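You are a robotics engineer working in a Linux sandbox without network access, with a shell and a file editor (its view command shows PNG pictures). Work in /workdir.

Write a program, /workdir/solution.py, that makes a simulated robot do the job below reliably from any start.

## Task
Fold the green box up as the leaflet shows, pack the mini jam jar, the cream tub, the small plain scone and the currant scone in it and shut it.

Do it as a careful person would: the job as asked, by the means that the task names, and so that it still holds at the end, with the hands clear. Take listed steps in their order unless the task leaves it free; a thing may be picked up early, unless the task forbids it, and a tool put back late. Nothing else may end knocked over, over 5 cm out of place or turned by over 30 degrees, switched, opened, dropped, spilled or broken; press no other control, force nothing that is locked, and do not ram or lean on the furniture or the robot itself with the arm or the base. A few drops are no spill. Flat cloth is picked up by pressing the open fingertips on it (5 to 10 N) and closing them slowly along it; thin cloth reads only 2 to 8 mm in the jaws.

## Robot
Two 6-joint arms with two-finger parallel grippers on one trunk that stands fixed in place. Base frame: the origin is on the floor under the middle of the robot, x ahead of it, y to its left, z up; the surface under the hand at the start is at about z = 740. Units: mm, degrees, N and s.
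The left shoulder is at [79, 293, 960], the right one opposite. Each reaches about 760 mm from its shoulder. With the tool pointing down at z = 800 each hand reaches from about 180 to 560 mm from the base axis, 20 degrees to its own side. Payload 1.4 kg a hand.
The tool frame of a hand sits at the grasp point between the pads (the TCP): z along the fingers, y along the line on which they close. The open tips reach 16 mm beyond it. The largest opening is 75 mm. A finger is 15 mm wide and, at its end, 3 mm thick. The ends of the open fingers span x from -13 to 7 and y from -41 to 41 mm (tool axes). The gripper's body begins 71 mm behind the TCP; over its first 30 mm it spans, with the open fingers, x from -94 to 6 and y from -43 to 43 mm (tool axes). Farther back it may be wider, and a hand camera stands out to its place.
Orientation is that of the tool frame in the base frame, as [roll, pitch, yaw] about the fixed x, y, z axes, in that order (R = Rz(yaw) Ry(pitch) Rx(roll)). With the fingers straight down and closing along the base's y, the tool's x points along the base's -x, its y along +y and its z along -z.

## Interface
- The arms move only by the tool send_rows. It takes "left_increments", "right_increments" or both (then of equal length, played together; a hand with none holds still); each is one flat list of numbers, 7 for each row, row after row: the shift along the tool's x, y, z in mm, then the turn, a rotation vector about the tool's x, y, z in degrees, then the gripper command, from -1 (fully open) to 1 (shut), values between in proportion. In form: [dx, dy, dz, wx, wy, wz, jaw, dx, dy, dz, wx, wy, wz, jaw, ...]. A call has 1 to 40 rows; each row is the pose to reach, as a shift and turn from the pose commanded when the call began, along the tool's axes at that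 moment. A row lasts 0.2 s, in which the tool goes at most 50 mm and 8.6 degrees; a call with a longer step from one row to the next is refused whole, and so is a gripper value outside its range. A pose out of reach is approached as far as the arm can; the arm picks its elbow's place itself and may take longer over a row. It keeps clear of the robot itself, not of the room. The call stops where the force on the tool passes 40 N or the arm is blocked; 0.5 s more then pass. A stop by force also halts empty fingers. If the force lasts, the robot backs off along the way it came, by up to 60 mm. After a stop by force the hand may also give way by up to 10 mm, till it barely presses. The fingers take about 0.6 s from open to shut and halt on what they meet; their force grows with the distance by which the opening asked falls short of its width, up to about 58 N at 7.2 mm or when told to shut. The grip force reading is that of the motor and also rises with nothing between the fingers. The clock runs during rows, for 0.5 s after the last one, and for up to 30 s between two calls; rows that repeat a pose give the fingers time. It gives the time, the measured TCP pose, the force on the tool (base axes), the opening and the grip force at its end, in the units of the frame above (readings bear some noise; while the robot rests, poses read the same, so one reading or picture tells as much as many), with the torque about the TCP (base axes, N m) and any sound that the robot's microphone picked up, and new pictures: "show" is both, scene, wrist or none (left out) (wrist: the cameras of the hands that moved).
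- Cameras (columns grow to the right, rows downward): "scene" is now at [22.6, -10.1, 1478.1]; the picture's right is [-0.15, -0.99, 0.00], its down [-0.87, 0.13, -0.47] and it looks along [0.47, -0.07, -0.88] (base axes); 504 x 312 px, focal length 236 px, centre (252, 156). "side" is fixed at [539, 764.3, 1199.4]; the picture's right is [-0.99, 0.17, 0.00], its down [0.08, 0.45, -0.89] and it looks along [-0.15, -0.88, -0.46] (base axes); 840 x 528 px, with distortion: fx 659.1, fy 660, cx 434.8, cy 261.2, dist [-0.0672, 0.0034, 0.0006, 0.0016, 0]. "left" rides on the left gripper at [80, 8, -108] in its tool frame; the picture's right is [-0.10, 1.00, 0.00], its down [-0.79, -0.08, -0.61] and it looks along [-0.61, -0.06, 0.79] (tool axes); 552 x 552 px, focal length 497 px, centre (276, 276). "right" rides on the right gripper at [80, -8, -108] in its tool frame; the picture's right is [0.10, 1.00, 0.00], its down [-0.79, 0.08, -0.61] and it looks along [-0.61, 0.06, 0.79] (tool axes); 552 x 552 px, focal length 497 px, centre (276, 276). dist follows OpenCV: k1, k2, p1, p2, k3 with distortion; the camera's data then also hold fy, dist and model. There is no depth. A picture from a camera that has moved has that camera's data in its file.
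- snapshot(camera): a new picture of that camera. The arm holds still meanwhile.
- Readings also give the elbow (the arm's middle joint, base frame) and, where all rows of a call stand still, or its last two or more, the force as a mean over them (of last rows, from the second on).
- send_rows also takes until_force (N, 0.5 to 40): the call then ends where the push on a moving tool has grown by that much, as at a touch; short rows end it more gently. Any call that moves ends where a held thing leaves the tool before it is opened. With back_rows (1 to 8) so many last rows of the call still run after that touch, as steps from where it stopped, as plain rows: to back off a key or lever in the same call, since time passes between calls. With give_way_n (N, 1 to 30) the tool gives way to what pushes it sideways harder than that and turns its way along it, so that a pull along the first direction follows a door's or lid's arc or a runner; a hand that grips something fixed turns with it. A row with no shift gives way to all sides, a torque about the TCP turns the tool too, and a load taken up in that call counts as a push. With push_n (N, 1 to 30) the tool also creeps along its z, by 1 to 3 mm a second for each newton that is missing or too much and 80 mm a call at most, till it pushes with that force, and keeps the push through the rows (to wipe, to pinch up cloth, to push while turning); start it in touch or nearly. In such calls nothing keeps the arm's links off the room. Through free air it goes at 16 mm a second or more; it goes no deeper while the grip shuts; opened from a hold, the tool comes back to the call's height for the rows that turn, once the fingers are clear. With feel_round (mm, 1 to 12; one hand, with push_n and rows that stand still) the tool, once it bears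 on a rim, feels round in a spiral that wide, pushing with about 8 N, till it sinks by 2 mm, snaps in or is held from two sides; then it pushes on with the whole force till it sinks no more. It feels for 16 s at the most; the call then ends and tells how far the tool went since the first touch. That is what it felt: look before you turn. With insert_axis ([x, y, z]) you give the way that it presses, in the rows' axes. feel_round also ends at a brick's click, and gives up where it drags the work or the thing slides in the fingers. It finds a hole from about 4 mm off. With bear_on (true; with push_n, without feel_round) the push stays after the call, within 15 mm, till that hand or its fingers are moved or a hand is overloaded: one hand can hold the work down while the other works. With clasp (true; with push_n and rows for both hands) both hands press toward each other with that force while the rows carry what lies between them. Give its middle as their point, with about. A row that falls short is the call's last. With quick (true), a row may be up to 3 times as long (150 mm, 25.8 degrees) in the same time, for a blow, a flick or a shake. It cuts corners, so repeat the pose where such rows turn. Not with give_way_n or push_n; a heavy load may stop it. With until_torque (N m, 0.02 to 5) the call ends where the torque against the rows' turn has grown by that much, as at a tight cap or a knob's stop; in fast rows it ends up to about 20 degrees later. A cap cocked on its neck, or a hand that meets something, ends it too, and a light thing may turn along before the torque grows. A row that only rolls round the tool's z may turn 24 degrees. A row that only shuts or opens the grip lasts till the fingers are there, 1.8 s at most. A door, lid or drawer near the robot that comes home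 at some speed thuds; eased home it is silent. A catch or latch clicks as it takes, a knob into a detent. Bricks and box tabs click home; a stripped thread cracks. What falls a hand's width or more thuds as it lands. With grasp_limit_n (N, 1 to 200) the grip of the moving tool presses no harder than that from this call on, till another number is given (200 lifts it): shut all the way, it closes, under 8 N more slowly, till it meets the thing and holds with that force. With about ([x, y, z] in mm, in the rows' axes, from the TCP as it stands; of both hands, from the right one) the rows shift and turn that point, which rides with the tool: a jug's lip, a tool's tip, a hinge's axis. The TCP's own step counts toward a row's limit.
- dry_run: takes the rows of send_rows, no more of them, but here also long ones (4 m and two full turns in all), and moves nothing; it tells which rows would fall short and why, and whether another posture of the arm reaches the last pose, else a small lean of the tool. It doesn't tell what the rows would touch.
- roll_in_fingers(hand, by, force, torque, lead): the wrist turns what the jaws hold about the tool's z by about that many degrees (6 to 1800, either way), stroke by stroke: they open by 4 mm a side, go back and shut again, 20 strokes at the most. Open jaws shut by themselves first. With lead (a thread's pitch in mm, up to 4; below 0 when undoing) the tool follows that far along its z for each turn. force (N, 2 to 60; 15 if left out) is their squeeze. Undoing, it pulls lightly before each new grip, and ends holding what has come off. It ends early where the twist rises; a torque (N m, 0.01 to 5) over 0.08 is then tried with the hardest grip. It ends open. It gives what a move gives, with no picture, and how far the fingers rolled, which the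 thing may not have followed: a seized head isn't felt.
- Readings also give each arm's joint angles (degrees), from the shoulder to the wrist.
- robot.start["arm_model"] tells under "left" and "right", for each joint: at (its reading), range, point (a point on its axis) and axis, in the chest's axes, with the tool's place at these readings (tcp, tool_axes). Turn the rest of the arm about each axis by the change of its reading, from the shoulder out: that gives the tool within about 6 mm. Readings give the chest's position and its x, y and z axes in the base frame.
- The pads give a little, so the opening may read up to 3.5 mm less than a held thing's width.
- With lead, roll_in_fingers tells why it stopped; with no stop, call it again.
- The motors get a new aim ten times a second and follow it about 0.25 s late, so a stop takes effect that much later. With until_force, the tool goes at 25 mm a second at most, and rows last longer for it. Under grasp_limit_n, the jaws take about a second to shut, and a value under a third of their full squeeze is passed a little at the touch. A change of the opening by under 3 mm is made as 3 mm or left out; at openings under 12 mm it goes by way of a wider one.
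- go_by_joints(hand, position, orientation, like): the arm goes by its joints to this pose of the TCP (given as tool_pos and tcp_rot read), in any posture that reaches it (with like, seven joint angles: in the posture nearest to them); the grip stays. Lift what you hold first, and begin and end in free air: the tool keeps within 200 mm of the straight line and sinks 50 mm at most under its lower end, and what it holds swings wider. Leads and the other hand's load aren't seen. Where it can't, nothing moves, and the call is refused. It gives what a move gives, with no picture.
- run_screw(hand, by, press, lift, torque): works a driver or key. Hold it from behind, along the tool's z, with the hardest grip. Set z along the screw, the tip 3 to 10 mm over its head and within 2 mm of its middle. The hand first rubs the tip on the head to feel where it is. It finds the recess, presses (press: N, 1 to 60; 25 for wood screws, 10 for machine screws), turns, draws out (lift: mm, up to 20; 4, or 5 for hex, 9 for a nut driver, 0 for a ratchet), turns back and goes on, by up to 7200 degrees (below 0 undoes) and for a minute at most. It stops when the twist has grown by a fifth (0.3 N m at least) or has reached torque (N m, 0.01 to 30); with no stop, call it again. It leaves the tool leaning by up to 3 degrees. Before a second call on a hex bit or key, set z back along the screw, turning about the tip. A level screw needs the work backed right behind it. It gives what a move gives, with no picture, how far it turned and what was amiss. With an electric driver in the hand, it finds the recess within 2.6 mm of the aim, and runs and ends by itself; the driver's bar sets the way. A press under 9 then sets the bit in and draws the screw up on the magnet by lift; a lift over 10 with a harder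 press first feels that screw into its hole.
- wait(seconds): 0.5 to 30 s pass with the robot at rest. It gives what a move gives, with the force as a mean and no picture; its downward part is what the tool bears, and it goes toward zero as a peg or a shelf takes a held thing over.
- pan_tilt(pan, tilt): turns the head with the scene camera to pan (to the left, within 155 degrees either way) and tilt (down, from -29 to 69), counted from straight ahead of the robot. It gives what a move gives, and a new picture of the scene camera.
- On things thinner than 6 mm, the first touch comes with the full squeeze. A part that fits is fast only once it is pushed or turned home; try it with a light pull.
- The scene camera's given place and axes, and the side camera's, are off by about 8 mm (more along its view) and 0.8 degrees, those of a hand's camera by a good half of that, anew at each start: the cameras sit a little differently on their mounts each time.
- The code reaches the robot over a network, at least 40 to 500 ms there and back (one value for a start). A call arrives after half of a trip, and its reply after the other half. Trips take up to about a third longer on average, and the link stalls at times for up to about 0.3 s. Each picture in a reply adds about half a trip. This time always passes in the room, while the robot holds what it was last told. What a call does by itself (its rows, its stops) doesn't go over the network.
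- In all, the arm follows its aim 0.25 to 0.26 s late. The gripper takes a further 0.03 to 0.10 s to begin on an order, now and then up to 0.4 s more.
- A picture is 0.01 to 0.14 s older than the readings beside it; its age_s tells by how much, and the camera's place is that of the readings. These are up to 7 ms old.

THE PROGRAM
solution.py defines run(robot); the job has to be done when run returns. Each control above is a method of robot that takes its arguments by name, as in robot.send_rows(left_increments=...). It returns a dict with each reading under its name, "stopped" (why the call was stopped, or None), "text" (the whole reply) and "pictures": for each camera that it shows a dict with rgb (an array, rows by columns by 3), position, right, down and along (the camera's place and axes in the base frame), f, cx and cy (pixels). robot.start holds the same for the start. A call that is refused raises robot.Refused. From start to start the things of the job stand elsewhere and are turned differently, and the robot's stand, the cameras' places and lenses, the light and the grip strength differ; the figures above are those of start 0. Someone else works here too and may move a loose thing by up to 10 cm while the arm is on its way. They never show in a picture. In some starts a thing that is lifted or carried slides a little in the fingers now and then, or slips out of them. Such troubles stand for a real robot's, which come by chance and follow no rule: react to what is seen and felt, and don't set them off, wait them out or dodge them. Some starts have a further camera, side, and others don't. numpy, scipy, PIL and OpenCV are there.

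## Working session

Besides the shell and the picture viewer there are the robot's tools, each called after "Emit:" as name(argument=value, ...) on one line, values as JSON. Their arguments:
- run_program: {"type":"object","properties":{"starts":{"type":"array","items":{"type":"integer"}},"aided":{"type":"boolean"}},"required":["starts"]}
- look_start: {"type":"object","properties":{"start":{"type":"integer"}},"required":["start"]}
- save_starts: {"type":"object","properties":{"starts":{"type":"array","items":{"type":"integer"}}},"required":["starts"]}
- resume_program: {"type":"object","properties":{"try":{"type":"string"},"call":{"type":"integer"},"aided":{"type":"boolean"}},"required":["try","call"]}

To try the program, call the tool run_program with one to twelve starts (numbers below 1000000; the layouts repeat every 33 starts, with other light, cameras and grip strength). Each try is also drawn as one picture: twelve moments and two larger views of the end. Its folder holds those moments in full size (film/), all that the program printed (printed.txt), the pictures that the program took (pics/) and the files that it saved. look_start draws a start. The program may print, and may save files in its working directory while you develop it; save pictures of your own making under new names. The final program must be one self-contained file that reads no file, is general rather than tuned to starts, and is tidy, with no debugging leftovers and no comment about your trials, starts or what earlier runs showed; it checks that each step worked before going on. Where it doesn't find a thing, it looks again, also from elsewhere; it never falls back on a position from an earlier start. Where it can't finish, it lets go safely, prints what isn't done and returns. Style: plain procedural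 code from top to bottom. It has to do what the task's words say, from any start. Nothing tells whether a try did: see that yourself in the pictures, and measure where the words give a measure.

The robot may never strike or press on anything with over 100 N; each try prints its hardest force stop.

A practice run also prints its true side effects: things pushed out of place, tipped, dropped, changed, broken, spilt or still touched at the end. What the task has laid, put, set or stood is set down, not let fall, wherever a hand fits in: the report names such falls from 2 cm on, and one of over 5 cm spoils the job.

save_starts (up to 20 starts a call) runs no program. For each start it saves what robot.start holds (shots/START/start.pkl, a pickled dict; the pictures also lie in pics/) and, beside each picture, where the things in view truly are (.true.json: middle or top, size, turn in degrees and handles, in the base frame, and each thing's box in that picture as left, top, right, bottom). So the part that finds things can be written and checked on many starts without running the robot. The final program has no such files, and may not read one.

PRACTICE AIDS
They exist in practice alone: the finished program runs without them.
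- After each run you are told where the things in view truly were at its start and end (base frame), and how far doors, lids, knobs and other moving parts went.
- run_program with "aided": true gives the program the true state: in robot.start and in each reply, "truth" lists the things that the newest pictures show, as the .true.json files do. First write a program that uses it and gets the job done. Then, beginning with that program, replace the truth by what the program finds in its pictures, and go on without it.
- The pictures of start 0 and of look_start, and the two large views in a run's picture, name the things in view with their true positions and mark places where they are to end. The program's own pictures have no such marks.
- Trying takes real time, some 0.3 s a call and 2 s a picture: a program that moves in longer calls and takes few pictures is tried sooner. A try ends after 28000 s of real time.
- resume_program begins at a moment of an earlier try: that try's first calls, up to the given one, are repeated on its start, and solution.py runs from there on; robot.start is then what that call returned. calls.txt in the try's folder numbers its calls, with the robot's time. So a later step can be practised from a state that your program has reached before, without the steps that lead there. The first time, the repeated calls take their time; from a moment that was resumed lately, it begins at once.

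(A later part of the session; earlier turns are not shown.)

```bash
cd /workdir && cat src/h_shut.py && ls runs | tail -5 && grep -h RES runs/116*/printed.txt runs/116*/log.txt 2>/dev/null | head -40
```

```text
# ---------------------------------------------------------------- packing

# The places in the box, back row first, and the leans with which a hand gets down to each row.
BACK_LEANS, FRONT_LEANS = (44, 47), (19, 24, 28)
SLOTS_IN_BOX = (((-42, 24), BACK_LEANS), ((18, 24), BACK_LEANS), ((44, -22), FRONT_LEANS), ((-16, -22), FRONT_LEANS))


def pack_next(slot, leans):
    """Put the handiest of the things that are still out at a place in the box. Returns its name."""
    waiting = [name for name in THINGS if name not in S.packed]
    find_things(waiting)
    costs = {name: [best_grasp(name, S.things[name], HANDS, row)[0] for row in (leans, FRONT_LEANS)] for name in waiting}
    name = min(waiting, key=lambda n: 2 * costs[n][0] - min(costs[n][1], 15))
    held = pick(name, HANDS, leans) if costs[name][0] < 20 else None
    if held is None:
        park(name, 1000 * (np.linalg.norm(TABLE - S.x[BOX][:2], axis=2) < 250))
        return None
    hand, lean = held
    side = np.sign(to_box(tip(hand))[0])
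    beside, over, p = (grasp_pose(place, 0, lean, z=z) for place, z in (
        ((side * 235, -25), 98), ((slot[0], min(slot[1], -5)), 98), (slot, TIPS_UP + CARD + 1)))
    over[4] = p[4] = -8 * np.round(slot[0] / 45)
    beside, over, p = on_box(beside), on_box(over), on_box(p)
    carry(hand, name, beside)
    bring(hand, beside, over)
    if set_down(hand, name, changed(p, z=58), p):
        move(hand, changed(over, gap=here(hand)[6]), changed(beside, z=140), step=25)
    return name


def filled(slot):
    """Whether the head camera sees something other than green card at a place in the box."""
    rest()
    shot = glance()
    points = [on_box(pose(slot[0] + x, slot[1] + y, 33))[:3] for x in range(-12, 13, 4) for y in range(-8, 13, 4)]
    log("filled", np.mean(sample(shot.green, project(shot, np.array(points))) < 0.11))  #DEV
    return np.mean(sample(shot.green, project(shot, np.array(points))) < 0.11) > 0.5


def pack():
    rest()
    glance()
    for slot, leans in SLOTS_IN_BOX:
        for _ in range(6):
            name = pack_next(slot, leans)
            if filled(slot) and name:
                break
        else:
            raise Failed("the things could not be put in the box")
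        S.things[name] = on_box(pose(*slot, 0))[:2]
        S.packed.append(name)
        save(f"packed{len(S.packed)}")  #DEV


# ---------------------------------------------------------------- wings, tuck flap and lid

def tuck_grip(hand, lid, tuck, gap=0, force=0):
    """The jaws on the tuck flap, pushing toward the lid's crease."""
    s, angles = SIDE[hand], {"lid": lid, "tuck": tuck}
    p = astride(angles, "tuck", (s * 55, TUCK_Y + 32), 90 - s * 60, -s, gap)
    way = on_panel(angles, "lid", (s * 55, LID_Y))[0] - p[:3]
    return changed(p, push=way / np.linalg.norm(way) * force)


def hold_tuck(hand):
    for _ in range(3):
        p = tuck_grip(hand, crease("lid"), crease("tuck"), 50)
        away = -tool_pose(p)[1][:, 2]
        travel(hand, changed(p, 75 * away), 150)
        move(hand, p, step=25)
        set_jaws(hand, 0)
        state(hand, "tuck")  #DEV
        if grips_card(hand):
            move(hand, tuck_grip(hand, -1, 0, 0, 5), step=10)
            expect_crease("lid", -1, 1.5)
            expect_crease("tuck", 0, 2)
            return
        leave_tuck(hand)
        glance(("lid", -20, 30))
    raise Failed("the lid could not be gripped")


def leave_tuck(hand, gap=40):
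    p = changed(here(hand), gap=gap)
    move(hand, changed(here(hand)), p, p, changed(p, -75 * tool_pose(p)[1][:, 2]), step=20)


def fold_wing(hand):
    """Get behind a wing and press it flat on the lid, so that it stays turned in."""
    s, name = SIDE[hand], hand + " wing"

    def at(angle, force=0):
        heading, tilt = (np.interp(angle, (0, 90, 172), v) for v in ((7, -20, -68), (54, 54, 48)))
        return touch({name: angle}, name, (s * (WING_X + 43), LID_Y + 62), -5, s * 85,
                     (s * tilt * cos(heading), tilt * sin(heading)), force)

    for _ in range(3):
        start = min(crease(name), 60) - 14
        travel(hand, changed(at(start), box_shift(s * 55, -30, 10)), 140)
        move(hand, changed(at(start), box_shift(s * 35, 0, 0)), at(start), step=25)
        move(hand, *[at(a, np.interp(a - start, (0, 35, 70, 190), (0, 1, 1.8, 2.6))) for a in np.arange(start + 20, 165, 20)],
             at(172, 2.6), at(172, 2.6), step=14)
        peek("flat", "scene+" + hand)  #DEV
        move(hand, at(150, 1), at(120), at(85), changed(at(85), box_shift(s * 50, -30, 20)), step=20)
        expect_crease(name, 97, 2)
        inspect(hand, (name, 0, 110))
        if crease(name) > 88:
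            return
    raise Failed(f"the {name} does not stay in")


def fold_wings():
    """One hand holds the lid up by its tuck flap while the other folds a wing. Last, bend the flap."""
    hold_tuck("right")
    fold_wing("left")
    hold_tuck("left")
    leave_tuck("right")
    fold_wing("right")
    move("left", *[tuck_grip("left", lid, tuck, 0, 5) for lid, tuck in ((-3, 15), (-5, 45), (-6, 70), (-6, 86))], step=12)
    peek("bent", "scene+right")  #DEV
    move("left", tuck_grip("left", -4, 64, 0, 2), tuck_grip("left", -2, 46), step=12)
    leave_tuck("left", 30)
    expect_crease("lid", -2, 4)
    expect_crease("tuck", 40, 4)
    inspect("left", ("lid", -15, 20), ("tuck", 0, 70))


def press_side(hand):
    """Hold the box down by the top of a side wall."""
    s = SIDE[hand]
    p = on_box(pose(s * 99.5, -22, 68, 0, (s * 27, -5)))
    travel(hand, changed(p, z=80), 130)
    move(hand, p, changed(p, push=-8 * Z), changed(p, push=-18 * Z), step=8)


def crush_tuck(hand):
    """Push the tuck flap's edge toward the lid's crease, which bends the flap and not the lid."""
    def at(lid, tuck, force=0, short=0):
        angles = {"lid": lid, "tuck": tuck}
        edge = on_panel(angles, "tuck", (0, 307.8), -1.5)[0]
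        way = on_panel(angles, "lid", (0, LID_Y))[0] - edge
        way /= np.linalg.norm(way)
        p = on_box(pose(0, 0, 0, 0, (SIDE[hand] * 22, -max(lid + tuck - 128, 0)), bear=15))
        return changed(p, edge - p[:3] - tool_pose(p)[1] @ (-21.4, 0, -15.4) - way * short, push=way * force)

    lid, tuck = crease("lid"), crease("tuck")
    travel(hand, changed(at(lid + 5, tuck, short=15), box_shift(90, -60, -10)), 150)
    move(hand, changed(at(lid + 5, tuck, short=15), box_shift(0, -30, 0)), at(lid + 3, tuck, short=8), at(lid + 3, tuck), step=25)
    for stage in ((17, tuck + 6, 1.5), (24, max(tuck + 12, 70), 2.2), (24, 95, 2.5), (24, 117, 3.5), (24, 117, 5)):
        move(hand, at(*stage), step=10)
        peek(stage, "scene+" + hand)  #DEV
    move(hand, at(22, 100, 1), at(17, 62), at(17, 55, short=15), changed(at(17, 55, short=15), box_shift(30, -45, 0)), step=15)
    expect_crease("lid", 0, 5)
    expect_crease("tuck", 57, 3)
    inspect(hand, ("lid", -15, 30), ("tuck", 30, 80))


def cage_pose(hand, lid, tuck, effort=0, slack=0):
    """One fingertip on the tuck flap, with the push that holds both creases; the other over the lid."""
    s, angles = SIDE[hand], {"lid": lid, "tuck": tuck}
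    lean = s * np.interp(lid, (0, 50), (32, 12)), -np.interp(lid, (0, 66), (8, 30))
    p = touch(angles, "tuck", (s * 35, TUCK_Y + 34), -1.5, s * 90, lean, 0, 0, -s)
    place, axes = on_panel(angles, "lid", (0, 200), -1.5)
    gap = (place - p[:3]) @ axes[:, 2] / (-s * tool_pose(p)[1][:, 1] @ axes[:, 2]) + slack
    levers = [np.cross(axes[:, 0], p[:3] - on_panel(angles, name, (0, y))[0])
              for name, y in (("lid", LID_Y), ("tuck", TUCK_Y))]
    moments = 56 + 0.8 * lid - 45 * sin(lid), 1.9 * min(20 + tuck - crease("tuck"), 28 + 0.4 * tuck)
    return changed(p, gap=np.clip(gap, 0, 75), push=effort * np.linalg.pinv(levers) @ moments)


def lid_pose(hand, angle, lean, force=0, gap=75):
    """The fingertip that is farther from the robot on the lid."""
    s = SIDE[hand]
    return touch({"lid": angle}, "lid", (s * 35, LID_Y + 82), -1.5, s * 90, (s * 12, -lean), force, gap, s)


def enter_tuck(hand):
    """Steer the tuck flap in behind the front wall, and take the lid over with the other finger.
    Returns whether the hand got so far."""
    s, lid, tuck = SIDE[hand], crease("lid"), crease("tuck")
    p = changed(cage_pose(hand, lid, tuck), gap=55)
    travel(hand, changed(p, box_shift(s * 60, -110, 0), z=238), 238)
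    move(hand, changed(p, z=238), p, step=15)
    tucks = np.interp(range(15), (-1, 1, 4, 9, 12, 14), (tuck, 80, 100, 111, 111, 106))
    if not steer(hand, [cage_pose(hand, angle, tucks[k], 1, max(12 - 3 * k, 0))
                        for k, angle in enumerate(np.linspace(max(lid, 0), 72, 16)[1:])]):
        p = changed(here(hand), tip(hand) - here(hand)[:3], gap=75)
        move(hand, p, p, changed(p, box_shift(s * 30, -20, 0), z=238), step=10)
        return False
    save("entered")  #DEV
    p = here(hand)
    p[:3], p[7] = p[:3] + tool_pose(p)[1][:, 1] * p[7] * p[6], -p[7]
    S.arm[hand].goal = p
    move(hand, lid_pose(hand, 73, 10, 2, p[6] + 4), step=5)
    state(hand, "over"); peek("", "scene+" + hand)  #DEV
    expect_crease("lid", 77, 3)
    return True


def press_lid(hand):
    for angle, force in ((crease("lid"), 2), (85, 3), (90, 4), (90, 9)):
        move(hand, lid_pose(hand, angle, 8, force), step=5)
        state(hand, angle); peek("", "scene+" + hand)  #DEV
    let_go(hand, 75, (SIDE[hand] * 40, -20, 100))


def lift_lid(hand):
    """Raise the lid again with a finger under the tuck flap's edge."""
    def at(lid, below=0, force=0):
        edge, axes = on_panel({"lid": lid}, "tuck", (SIDE[hand] * 30, 307.8))
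        p = on_box(pose(0, 0, 0, SIDE[hand] * 90, (SIDE[hand] * 12, -42)))
        way = on_panel({"lid": lid}, "lid", (0, 0))[1][:, 2]
        return changed(p, edge - p[:3] + 20 * tool_pose(p)[1][:, 2] - (7 + below) * Z, push=-way * force)

    lid = crease("lid")
    travel(hand, changed(at(lid, 12), box_shift(40, -32, 0)), 170)
    move(hand, at(lid, 12), step=15)
    move(hand, *[at(a, 0, 1) for a in np.linspace(lid, -14, 7)], step=12)
    peek("lifted", "scene+" + hand)  #DEV
    move(hand, at(5), at(15, 10), changed(at(15, 10), box_shift(40, -50, 0)), step=15)
    expect_crease("lid", 2, 5)
    inspect(hand, ("lid", -15, 60), ("tuck", 30, 90))


def close_lid():
    """The left hand holds the box while the right one shuts it."""
    for _ in range(5):
        press_side("left")
        if crease("lid") > 64:
            travel("right", lid_pose("right", crease("lid") - 12, 8), 170)
            press_lid("right")
        else:
            if crease("lid") > 15:
                lift_lid("right")
            if crease("tuck") < 52:
                crush_tuck("right")
            save("tuck")  #DEV
            if enter_tuck("right"):
                press_lid("right")
        if lid_is_shut():
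            return
    raise Failed("the lid does not stay shut")


def lid_is_shut():
    let_go("left", 0, (-20, 0, 90))
    rest("left")
    expect_crease("lid", 90, 2)
    expect_crease("tuck", 66, 2)
    inspect("right", ("lid", 9, 92), ("tuck", 36, 110))
    return crease("lid") > 86


def shut():
    fold_wings()
    save("wings")  #DEV
    close_lid()
    rest()


# ---------------------------------------------------------------- the job

def withdraw(hand):
    """Put back what a hand carries, let go and get clear."""
    if S.held and S.held[0] == hand:
        _, name, p = S.held
        carry(hand, name, p)
        set_down(hand, name, p)
    p = changed(here(hand), gap=max(here(hand)[6], 35))
    move(hand, changed(here(hand)), p, p, p, eased(hand, changed(p, z=max(p[2], 170))), step=20, grasp_limit_n=200)
    rest(hand)


def run(robot):
    set_up(robot)
    steps = {"laid out": get_ready, "folded": fold_box, "packed": pack, "shut": shut}
    try:
        for name, step in list(steps.items()):
            step()
            del steps[name]
            save(name.replace(" ", "_"))  #DEV
    except (Failed, robot.Refused) as trouble:
        print(f"Not done: the box is not {', '.join(steps)}. Reason: {trouble}.")
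        note_failure()  #DEV
        for hand in HANDS:
            try:
                withdraw(hand)
            except (Failed, robot.Refused):
                print(f"The {hand} hand could not get clear.")
115_start692
115_start711
115_start716
115_start722
116_start683
#48 RES f 42.0/3.3 42.0/2.7 42.0/2.5 42.0/2.1 42.0/2.8 42.0/2.7 42.0/2.1
#62 RES s 41.8/2.2 41.8/2.1 41.8/2.4 41.8/2.3 41.8/2.9 41.8/3.2 41.5/2.0
#76 RES f 41.8/3.1 41.8/2.5 41.8/2.6 41.8/3.1 41.8/2.2 41.8/3.7 41.8/3.2
#90 RES s 41.8/2.5 41.8/2.9 41.8/2.5 41.8/3.0 41.8/2.2 41.8/2.8 41.8/2.5
#105 RES f 42.0/3.4 41.8/2.3 41.8/2.4 41.8/2.4 41.8/2.9 41.8/2.5 41.8/2.4
#120 RES s 40.8/3.8 40.8/3.4 40.8/3.4 40.8/3.1 40.8/3.5 40.8/3.5 40.8/3.0
#135 RES f 42.0/2.7 42.0/2.3 42.0/2.5 42.0/2.9 42.0/3.0 42.0/2.3 42.0/2.3
#149 RES s 42.7/3.2 42.5/2.3 42.5/2.1 42.5/1.9 42.5/2.3 42.5/1.8 42.5/1.3
#165 RES f 41.8/3.0 41.8/2.9 41.8/2.8 41.8/2.4 41.8/2.7 41.8/3.0 41.8/3.1
#179 RES s 41.5/3.0 41.5/2.9 41.5/3.0 41.5/2.6 41.5/2.3 41.5/2.8 41.3/3.1
#193 RES f 42.2/2.1 42.2/1.7 42.2/2.8 42.2/2.4 42.2/2.8 42.2/2.0 42.2/2.2
#207 RES s 41.8/2.6 41.8/2.0 41.8/2.6 41.8/2.3 41.8/2.5 41.8/3.0 41.8/2.4
#222 RES f 42.0/2.6 42.0/2.7 42.0/2.7 42.0/2.4 42.0/2.5 42.0/2.8 41.8/2.3
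#236 RES s 42.2/2.6 42.2/2.6 42.2/1.8 42.2/2.6 42.2/2.1 42.2/2.5 42.2/2.0
#250 RES f 41.8/2.3 41.8/2.9 41.8/2.9 41.8/2.7 41.8/2.5 41.8/2.6 41.8/2.5
#264 RES s 41.5/3.4 41.5/2.7 41.5/2.8 41.5/2.9 41.5/2.9 41.5/2.8 41.5/2.5
#280 RES f 42.2/2.6 42.2/2.7 42.2/2.8 42.2/2.3 42.2/2.9 42.2/2.5 42.2/2.0
#296 RES s 41.5/2.8 41.5/2.7 41.5/2.4 41.5/2.7 41.5/2.8 41.5/2.7 41.5/2.6
#310 RES f 41.8/2.7 41.8/2.4 41.8/2.9 41.8/3.0 41.8/2.6 41.8/2.8 41.8/2.9
#324 RES s 41.8/2.7 41.8/2.4 41.8/2.6 41.8/2.9 41.8/2.4 41.8/2.4 41.8/2.7
#339 RES f 41.8/3.2 41.8/2.9 41.8/2.7 41.8/2.2 41.8/2.2 41.8/2.8 41.8/2.5
#353 RES s 41.5/2.7 41.5/2.7 41.5/2.5 41.5/2.7 41.5/2.5 41.5/2.8 41.5/2.9
#368 RES f 39.6/4.8 39.6/4.1 39.6/4.5 39.6/5.2 39.6/5.1 39.6/4.6 39.6/4.2
#382 RES s 42.7/2.2 42.5/2.1 42.5/2.4 42.5/2.1 42.5/2.1 42.5/1.7 42.5/1.7
#398 RES f 41.5/3.2 41.5/3.2 41.5/2.7 41.5/2.5 41.5/3.5 41.5/2.8 41.5/2.8
#412 RES s 41.3/3.5 41.3/3.1 41.3/3.2 41.3/3.4 41.3/2.4 41.3/2.8 41.3/2.9
#426 RES f 41.8/3.2 41.8/2.3 41.8/2.8 41.8/2.8 41.8/2.6 41.8/2.9 41.8/2.4
#441 RES s 40.8/3.5 40.8/3.6 40.8/3.5 40.8/3.0 40.8/3.3 40.8/3.7 40.8/3.4
#457 RES f 40.8/3.2 40.8/3.0 40.8/3.1 40.8/3.1 40.8/3.2 40.8/2.8 40.8/3.6
#467 RES s 41.8/2.3 41.8/2.9 42.0/0.0STOP
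#481 RES f 41.5/2.5 41.5/2.7 41.5/3.1 41.5/2.7 41.5/2.7 41.5/2.3 41.5/2.2
#495 RES s 42.2/2.5 42.2/1.8 42.2/2.3 42.2/2.1 42.2/2.3 42.2/2.2 42.2/1.3
#511 RES f 42.0/2.1 42.0/2.4 42.0/2.1 42.0/2.7 42.0/2.2 42.0/2.3 42.0/1.7
#525 RES s 41.8/2.9 41.8/2.5 41.8/3.0 41.8/3.3 41.8/3.1 41.8/2.5 41.8/2.5
#539 RES f 41.8/2.6 41.8/2.9 41.8/2.0 41.8/3.6 41.8/3.1 41.8/2.5 41.8/2.7
#553 RES s 41.5/3.2 41.5/2.8 41.5/3.4 41.5/2.9 41.5/2.9 41.5/2.7 41.5/3.2
```

```bash
cd /workdir && cat src/g_fold.py
```

```text
# ---------------------------------------------------------------- poses and looks for the folding

def folded(angles):
    """The estimate with some creases set otherwise."""
    x = S.x.copy()
    x[[CREASE[name] for name in angles]] = list(angles.values())
    return x


def on_panel(angles, name, point, off=0):
    """Where a point of the flat blank lies, so far off its panel's middle plane, and the panel's axes."""
    rotations, shifts = panel_frames(folded(angles))
    k = NAMES.index(name)
    return rotations[k] @ (*point, off) + shifts[k], rotations[k]


def touch(angles, name, point, off, yaw, lean, force=0, gap=0, finger=0):
    """A fingertip at a point of a panel, pushing it the way it folds."""
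    place, axes = on_panel(angles, name, point, off)
    return pose(*place, yaw + S.x[BOX][2], turned(lean, S.x[BOX][2]), gap, finger, axes[:, 2] * force)


def astride(angles, name, point, heading, flip, gap=0):
    """The jaws on either face of a panel, the hand lying in its plane toward a heading."""
    place, axes = on_panel(angles, name, point)
    along, across = -np.array([cos(heading), sin(heading), 0]), flip * np.array([-sin(heading), cos(heading), 0])
    return pose_of(place, axes @ np.c_[across, np.cross(along, across), along], gap)


def box_shift(x, y, z):
    return np.r_[turned((x, y), S.x[BOX][2]), z]


def agreement(shots, x):
    """About how many more square mm of green than of other colours the box would cover in pictures."""
    rotations, shifts = panel_frames(x)
    total = 0
    for shot in shots:
        mask = np.zeros(shot.green.shape, np.uint8)
        for k, name in enumerate(NAMES):
            corners = np.array(PANELS[name][3]) @ rotations[k][:, :2].T + shifts[k]
            cv2.fillPoly(mask, [np.int32(np.clip(project(shot, corners) - 0.5, -4000, 4000) * 8)], 1, shift=3)
        covered = (mask > shot.hidden)
        scale = np.linalg.norm(shot.eye - (*x[BOX][:2], 0)) / shot.f
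        total += (2 * np.count_nonzero(shot.green[covered] > 0.13) - covered.sum()) * scale ** 2
    return total


def scan(shots, index, values, cost):
    """The one value for some entries of the estimate that fits the pictures best. Leaving the present
    value has a cost for each unit."""
    x, scores = S.x.copy(), []
    for value in values:
        x[index] = value
        scores.append(agreement(shots, x) - min(cost * abs(value - S.x[index[0]]), 1200))
    return values[np.argmax(scores)]


def align(shots, scans, reach):
    """Bring the estimate near enough to the pictures for the fit by edges. Each scan names creases and
    the range that they may be in; reach is how far the box may have slid."""
    expected = S.x.copy()
    for share in (1, 0.5, 0.25):
        for *names, low, high in scans:
            index = [CREASE[name] for name in names]
            S.x[index] = expected[index]
            S.x[index] = scan(shots, index, np.arange(low, high + 1, 3), 80)
            expect(index, None, 3, afresh=True)
        for k, span in zip(range(BOX.start, BOX.stop), (reach, reach, reach / 3)):
            S.x[k] = scan(shots, [k], S.x[k] + np.linspace(-span, span, 11) * share, 0)
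    log("aligned", S.x[BOX] - expected[BOX], [(s[0], round(expected[CREASE[s[0]]]), round(crease(s[0]))) for s in scans])  #DEV
    expect(BOX, None, [4, 4, 1.2])


def study(shots, scans=()):
    """Correct the estimate by pictures, searching wider if the box is not where it was left.
    Returns whether any of them fits."""
    before = S.x.copy(), S.cov.copy()
    note_study(shots, scans)  #DEV
    for reach in (15, 60, 120, 0):
        align(shots, scans, reach)
        fitted = False
        for shot in shots:
            aim_camera(shot)
            fitted = fit_box(shot) or fitted
        if fitted:
            compare()  #DEV
            return True
        S.x, S.cov = before[0].copy(), before[1].copy()
    return False


def glance(*scans, hands=()):
    """Look at the box with the head and with any hands that stand by. Returns the head's picture."""
    for pan in HEAD_PANS:
        shots = [head_shot(pan)]
        keep_truth()  #DEV
        shots += [take(hand) for hand in hands]
        keep_truth(True)  #DEV
        if study(shots, scans):
            return shots[0]
    raise Failed("the box is not to be made out")


def standby_pose(hand):
    """Beside the box, with a view of its walls or, once it is packed, of its lid."""
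    s = SIDE[hand]
    if len(S.packed) == len(THINGS):
        return on_box(pose(s * 225, -25, 190, s * 80, (s * 42, -6), 75))
    return on_box(pose(s * 205, -35, 150, s * 75, (s * 6, 0), 75))


def stand_by(hand):
    if np.linalg.norm((here(hand) - standby_pose(hand))[:7]) > 25:
        travel(hand, standby_pose(hand), 150)
    if S.arm[hand].unsure:
        jump(hand, standby_pose(hand))


def inspect(hand, *scans):
    """Look at the box with the head and, from beside it, with a hand."""
    stand_by(hand)
    glance(*scans, hands=[hand])


def let_go(hand, gap, shift=(0, 0, 70)):
    """Ease off, open the jaws, and leave by a shift in the box frame."""
    p = changed(here(hand), gap=gap)
    move(hand, changed(here(hand)), p, p, p, changed(p, box_shift(*shift)), step=20)


def grips_card(hand):
    return 0.9 < S.reply[hand + "_finger_gap"] < 8


# ---------------------------------------------------------------- front and back wall

def press_floor(brace=0, meanwhile=None):
    """Hold the floor down with the left hand, bracing it toward the robot by some newtons. The right
    hand may take up the load as the floor sinks: meanwhile gives its pose for each share of it."""
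    p, shares = on_box(pose(-28, 20, 3, -4, (-20, 8))), (0.15, 0.3, 0.45, 0.6, 0.8, 1)
    if np.linalg.norm(tip("left") - p[:3]) > 14:
        travel("left", changed(p, z=10 + 44 * sin(crease("floor"))), 120)
        move("left", p, step=5)
        paths = {"left": [changed(p, push=share * box_shift(0, -brace, -22)) for share in shares]}
        if meanwhile:
            paths["right"] = [meanwhile(min(share / 0.45, 1)) for share in shares]
        move_both(paths, step=14)
        state("left", "floor")  #DEV
    expect_crease("floor", 0, 0)


def draw_up_ear(hand, tilt):
    """Nothing gets under the flat blank, so an ear is drawn up by the friction at its edge."""
    s, name = SIDE[hand], hand + " back ear"

    def at_edge(angle, inward=0, up=0):
        p = touch({name: angle}, name, (s * 157.4, 89), -0.5, 0, (s * (tilt - 0.6 * angle), -pitch))
        return changed(p, 0.08 * pitch * Z, push=on_panel({name: angle}, name, (0, 0))[1] @ (-s * inward, 0, up))

    for pitch in range(0, 25, 4):
        if reaches(hand, at_edge(35), margin=8):
            break
    log("pitch", pitch)  #DEV
    travel(hand, changed(at_edge(0), box_shift(s * 6, 0, 12)), 100)
    move(hand, changed(at_edge(0), box_shift(s * 4, 0, 0), push=-4 * Z), at_edge(0, 6.5, -6), step=5)
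    state(hand, "edge")  #DEV
    move(hand, *[at_edge(a, 6.5, min(a / 18, 0.8)) for a in range(0, 43, 7)], step=10, spin=5)
    peek("lifted", hand)  #DEV
    move(hand, *[changed(here(hand), box_shift(s * x, 0, z)) for x, z in ((0, 0), (15, 20), (40, 30))], step=15)
    expect_crease(name, 10, 7)


def fold_back_ear(hand):
    """Get under a back ear and press it flat, so that it stays upright."""
    s, name = SIDE[hand], hand + " back ear"

    def at(angle, force=0):
        out, off, tilt = (np.interp(angle, (0, 50, 120), v) for v in ((47, 42, 42), (-8, -3, -3), (50, 40, 18)))
        p = touch({name: angle}, name, (s * (EAR_X + out), 100), off, s * angle / 8.5, (s * tilt, -10), force)
        return changed(p, z=max(p[2], 3), push=p[8:11])

    travel(hand, changed(at(0), box_shift(s * 30, 0, 30)), 110)
    move(hand, changed(at(0), box_shift(s * 25, 0, 5)), changed(at(0), box_shift(s * 15, 0, 0)), at(0), step=9)
    move(hand, *[at(a, a / 70) for a in range(15, 170, 15)], at(172, 3), at(172, 3), step=14)
    peek("flat", hand)  #DEV
    move(hand, at(150, 1), at(120), at(90), changed(at(85), box_shift(s * 10, 0, 60)), step=20)
    expect_crease(name, 90, 3)
    expect(CREASE["back"], None, 0.2 * crease("back"))
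    inspect(hand, (name, -12, 110))
    return crease(name) > 60


def ear_grip(ear, angle, lean, gap=0, force=0):
    """The jaws on the left or right back ear, with the back wall at an angle."""
    y, z = turned((40, 33), angle) + (WALL_Y, CARD / 2)
    return on_box(pose(SIDE[ear] * EAR_X, y, z, 0, (0, lean), gap, push=-force * Z))


def longest_stroke(hand, ear):
    """By how much a hand can turn the back wall in one grip: from its reach to its camera's lowest."""
    leans = [lean for lean in range(-30, 3) if reaches(hand, ear_grip(ear, crease("back"), lean), margin=10)]
    return max(leans, default=-30) + 57


def swing_back_wall(hand, ear, end):
    """Take the back wall by an ear and turn it up. Returns the hand's pose for each angle."""
    start, lean = crease("back"), min(longest_stroke(hand, ear) - 57, max(end - crease("back") - 51, -12))

    def at(angle, gap=0, force=0):
        return ear_grip(ear, angle, lean - (angle - start), gap, force)

    for _ in range(3):
        travel(hand, changed(ear_grip(ear, start, lean - 12, 36), box_shift(0, -15, 70)), 150)
        move(hand, at(start, 36), step=20)
        set_jaws(hand, 0)
        state(hand, "ear")  #DEV
        if grips_card(hand):
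            move(hand, *[at(a, 0, 4.5) for a in np.linspace(start, end, 5)[1:]], step=10, spin=5)
            peek("swung", "scene")  #DEV
            return at
        let_go(hand, 36, (0, -15, 70))
        inspect(hand)
    raise Failed("the back wall's ear could not be gripped")


def bend_back_wall(hand, ear, end):
    """Bend the back wall so that it keeps a part of the angle."""
    end = min(end, crease("back") + longest_stroke(hand, ear))
    at, stays = swing_back_wall(hand, ear, end), 0.6 * (end - 14)
    move(hand, at(stays + 8, 0, 2), step=10, spin=5)
    let_go(hand, 36, (0, -20, 70))
    expect_crease("back", stays - 2, 3)


def fold_first_ear():
    press_floor()
    inspect("right")
    for tilt in (14, 12, 16, 13, 15, 11, 17, 14):
        press_floor()
        draw_up_ear("right", tilt)
        inspect("right")
        if crease("right back ear") > 7 and fold_back_ear("right"):
            break
    else:
        raise Failed("no ear of the flat box could be lifted")
    let_go("left", 0)
    aside, short, askew = S.sites["front wall"] - S.x[BOX]
    if abs(aside) > 20 or short > 12 or abs(askew) > 7:
        bring_blank(S.sites["front wall"])


def start_back_wall():
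    """Bend the back wall by its first ear. The blank then rocks back and lifts its front."""
    hand = "right" if longest_stroke("right", "right") > 38 else "left"
    log("strokes", [longest_stroke(h, "right") for h in HANDS])  #DEV
    rest(OTHER[hand])
    for end in (51, 56, 60):
        bend_back_wall(hand, "right", end)
        expect_crease("floor", crease("back"), 3)
        inspect(hand, ("back", "floor", 0, 40))
        if crease("floor") > 12:
            return
    raise Failed("the back wall does not stay bent")


def rock_back():
    """Tip the blank back on its lid, which lifts its front off the table."""
    p = on_box(pose(40, 150, 5, 0, (15, -25)))
    travel("right", changed(p, z=60), 130)
    move("right", p, changed(p, z=60), step=12)
    expect_crease("floor", crease("back"), 3)
    inspect("right", ("floor", 0, 30))


def fold_front_wall():
    """Get a finger under the front wall and press it over so far that it stays upright."""
    def at(angle, force=0):
        gap, x, y = (np.interp(angle, (25, 90, 150), v) for v in ((72, 42, 32), (22, 26, 26), (-38, -31, -29)))
        off = -2 - 19 * sin(max(90 + y - angle, 0))
        return touch({"floor": 0, "front": angle}, "front", (34, -WALL_Y - 47), off, 88, (x, y), force, gap, -1)

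    for _ in range(4):
        start = max(crease("front") - 8, 22)
        if start > 22:
            press_floor(3.5)
        elif crease("floor") < 12:
            rock_back()
        travel("right", changed(at(start), box_shift(0, -34, 42)), 130)
        move("right", at(start), step=14)
        if start == 22:
            press_floor(3.5, lambda share: at(22 + 6 * share, 1.6 * share))
        expect_crease("front", start + 3, 6)
        glance()
        peek("pressed", "scene"); state("right")  #DEV
        angle, force = sweep("right", at, start + 6, 165, 1.9, 11)
        if 135 < angle < 156:
            angle, force = sweep("right", at, angle, 163, force, 17)
        peek("over", "scene")  #DEV
        farthest = tip("right")
        move("right", *[at(a, force * (a - 90) / 80) for a in (150, 130, 110, 90)], at(75),
             changed(at(75), box_shift(0, -25, 45)), step=20)
        let_go("left", 0, (0, 0, 120))
        stand_by("left")
        expect_crease("front", 86, 3)
        expect_crease("floor", crease("back"), 3)
        for hand in HANDS:
            expect_crease(hand + " front ear", -36, 6)
        inspect("right", ("floor", 0, 30), ("front", 0, 100), ("left front ear", "right front ear", -45, 6))
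        _, y, z = to_box(farthest)
        stays = min(0.6 * (np.degrees(np.arctan2(z - CARD, -WALL_Y - y)) - 13), crease("front"))
        log("stays", stays)  #DEV
        if stays > 77:
            return
        expect_crease("front", stays, 4)
    raise Failed("the front wall does not stay up")


def front_grip(hand, angles, gap=0, force=0):
    s = SIDE[hand]
    return changed(astride(angles, "front", (s * 58, -100), s * 18 - 90, s, gap), push=-force * Z)


def carry_box(hand, site):
    """Take the box, which a hand holds by its front wall, to a site and hold it down there. A long way
    leads round by the front, to keep the lid off what stands behind."""
    upright = {"floor": 0, "front": 88}
    way = [changed(front_grip(hand, upright), 6 * Z)]
    expect(BOX, site)
    way.append(changed(front_grip(hand, upright), 6 * Z))
    if abs(way[1][0] - way[0][0]) > 40:
        way[1:1] = [changed(p, -45 * Y) for p in way]
    move(hand, *way, front_grip(hand, upright), front_grip(hand, upright, 0, 7), step=10)
    expect_crease("floor", 0, 0.5)
    expect_crease("front", 88, 1.5)
    inspect(OTHER[hand], ("back", 5, 65))


def hold_front(hand, site):
    """Take the box by its front wall and hold it down at a site."""
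    for _ in range(3):
        p = front_grip(hand, {}, 40)
        p[3:6] = front_grip(hand, {"front": min(crease("front"), 100 - crease("floor"))})[3:6]
        travel(hand, changed(p, -60 * tool_pose(p)[1][:, 2]), 160)
        move(hand, p, step=20)
        set_jaws(hand, 0)
        state(hand, "front")  #DEV
        if grips_card(hand):
            carry_box(hand, site)
            return
        let_go(hand, 40)
        inspect(hand, ("floor", 0, 30), ("front", 50, 100))
    raise Failed("the front wall could not be gripped")


# ---------------------------------------------------------------- ears and side walls

def fold_front_ear(hand):
    s, name = SIDE[hand], hand + " front ear"

    def at(angle, force=0):
        return touch({name: angle}, name, (s * (EAR_X + 42), -103), -5, s * (angle / 4.9 - 20), (s * 12, -8), force)

    for _ in range(3):
        start = min(crease(name), 60)
        travel(hand, at(start - 25), 120)
        move(hand, *[at(a, np.clip((a - start) / 70, 0, 2.5)) for a in np.arange(start - 20, 170, 15)],
             at(172, 2.5), at(172, 2.5), step=14)
        peek("flat", hand)  #DEV
        move(hand, at(150, 1), at(120), at(90), changed(at(85), z=110), step=20)
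        expect_crease(name, 94, 3)
        inspect(hand, (name, -42, 110))
        if crease(name) > 70:
            return
    raise Failed(f"the {name} does not stay in")


def flap_pose(hand, outer, curl, roll, gap=0, force=0, out=36, y=-5, pitch=32, off=None):
    """One fingertip on the back of a side's inner wall. The side is up by outer and bent over by curl."""
    s, top = SIDE[hand], min(max(curl / 2, curl - 13), 90)
    off = -4 - 26 * np.tan(np.radians(max(0, 100 - roll - outer - curl))) if off is None else off
    place, axes = on_panel({hand + " outer": outer, hand + " top": top, hand + " inner": curl - top, "floor": 0},
                           hand + " inner", (s * (INNER_X + out), y), off)
    gap = np.clip((105 - s * to_box(place)[0]) / cos(roll), 0, 70) if gap is None else gap
    tool = turn(Z * S.x[BOX][2]) @ turn(Y * s * roll) @ turn(X * pitch) @ FINGERS_DOWN
    return pose_of(place, tool, gap, -s, axes[:, 2] * force)


def raise_side(hand):
    """Bend a side up so that it stays off the table. The other hand lifts the box to let a finger under."""
    s, holder = SIDE[hand], OTHER[hand]

    def at(outer, curl=0, force=0, off=None):
        return flap_pose(hand, outer, curl, 50, 0, force, 42, 0, 28, off)

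    for _ in range(3):
        low, under = changed(here(holder)), changed(at(0, off=0), 6.5 * Z)
        move(holder, low, changed(low, 45 * Z), step=15)
        travel(hand, changed(under, box_shift(s * 36, 0, 5)), 115)
        move(hand, under, step=14)
        move(holder, low, changed(low, push=-12 * Z), step=12)
        move(hand, *[at(a, a / 4, a / 75) for a in (25, 37, 50, 62, 75, 88)], step=15)
        peek("up", "scene")  #DEV
        move(hand, at(65, 10, 0.3), at(38), changed(at(33), box_shift(s * 25, 0, 0)),
             changed(at(33), box_shift(s * 25, 0, 90)), step=20)
        expect_crease(hand + " outer", 40, 3)
        inspect(hand, (hand + " outer", 0, 60))
        if crease(hand + " outer") > 25:
            return
    raise Failed(f"the {hand} side does not stay up")


def roll_side(hand):
    """Stand a side up and roll its inner wall over the ears, till the open jaws are astride both."""
    start = flap_pose(hand, crease(hand + " outer") - 6, 0, 50, 45)
    travel(hand, changed(start, box_shift(SIDE[hand] * 25, 0, 0)), 150)
    move(hand, flap_pose(hand, crease(hand + " outer") - 2, 0, 50, 45), step=20)
    for stage in ((65, 4, 50, 45, 0.6), (90, 25, 48, 52, 2), (90, 60, 42, 52, 3), (90, 90, 30, None, 3.5),
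                  (90, 105, 24, None, 4), (90, 125, 17, None, 4), (90, 150, 6, None, 3)):
        move(hand, flap_pose(hand, *stage), step=12, spin=4)
        peek(stage[:2], "scene+" + hand)  #DEV


def seat_pose(hand, z, gap, force=0, inward=0):
    """The jaws astride a side wall, with the palm over its top and the camera clear of the platform."""
    point = SIDE[hand] * (99.5 - inward), np.clip(PLATFORM_Y + 236 - S.x[BOX][1], 10, 24), z
    return on_box(pose_of(point, turn(X * 41) @ FINGERS_DOWN, gap, 0, -force * Z, 82))


def seat_side(hand):
    """Pinch the inner wall home and press on the top till its tabs click into the floor."""
    move(hand, seat_pose(hand, 32, 38, inward=14), seat_pose(hand, 17, 36, inward=12), step=12)
    for _ in range(3):
        move(hand, *[seat_pose(hand, 17, 0)] * 6, grasp_limit_n=200)
        move(hand, *[seat_pose(hand, 17, 0)] * 2, grasp_limit_n=6)
        state(hand, "pinched")  #DEV
        heard = ""
        for force in (12, 17, 21, 24):
            move(hand, seat_pose(hand, 14, 0, force), step=8)
            state(hand, force)  #DEV
            heard += S.reply.get("heard") or ""
            if "click" in heard:
                break
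        move(hand, seat_pose(hand, 14, 0, 8), step=10, grasp_limit_n=200)
        peek("seated", "scene+" + hand)  #DEV
        if "click" in heard:
            for part, angle in (("outer", 90), ("top", 90), ("inner", 90), ("front ear", 90), ("back ear", 90)):
                expect_crease(f"{hand} {part}", angle, 1)
            return
        move(hand, seat_pose(hand, 20, 0), *[seat_pose(hand, 20, 22, inward=5)] * 3, step=10)
    raise Failed(f"the {hand} side wall does not lock")


def fold_left():
    """Fold the left ears in and bend the back wall and the left side up, while the right hand holds the box."""
    hold_front("right", S.sites["left ears"])
    fold_front_ear("left")
    if not any(fold_back_ear("left") for _ in range(3)):
        raise Failed("the left back ear does not stay in")
    for _ in range(4):
        bend_back_wall("left", "left", 96)
        inspect("left", ("back", 10, 70))
        if crease("back") > max(33, 87 - longest_stroke("right", "right")):
            break
    if np.linalg.norm(S.sites["sides"] - S.sites["left ears"]) > 5:
        carry_box("right", S.sites["sides"])
    raise_side("left")
    let_go("right", 40, (20, 0, 90))
    inspect("right", ("floor", 0, 45))


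def fold_right():
    hold_front("left", S.sites["sides"])
    fold_front_ear("right")
    raise_side("right")


def stand_back_wall():
    """Turn the back wall upright and hold the box down by it, which frees the left hand."""
    for _ in range(3):
        at = swing_back_wall("right", "right", 89)
        if not move("right", at(89, 0, 15), step=10, again=False):
            move("right", at(89, 0, 11), step=10)
        expect_crease("back", 87, 3)
        let_go("left", 40, (-20, 0, 90))
        inspect("left", ("left outer", 25, 70))
        if crease("back") > 85:
            return
        move("right", at(89, 0, 4.5), at(52, 0, 3), step=10, spin=5)
        let_go("right", 36, (0, -20, 70))
        expect_crease("back", 42, 4)
        inspect("right", ("floor", 0, 45), ("back", 20, 65))
        hold_front("left", S.sites["sides"])
    raise Failed("the back wall does not come upright")


def lock_sides():
    roll_side("left")
    seat_side("left")
    let_go("right", 36, (0, -10, 70))
    inspect("right", ("right outer", 25, 70))
    save("one")  #DEV
    roll_side("right")
    seat_side("right")
    for hand in HANDS:
        move(hand, seat_pose(hand, 18, 0))
        let_go(hand, 30, (0, -20, 100))
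        stand_by(hand)
    inspect("right")


def fold_box():
    for step in (fold_first_ear, start_back_wall, fold_front_wall, fold_left, fold_right, stand_back_wall,
                 lock_sides):
        step()
        save(step.__name__)  #DEV
```

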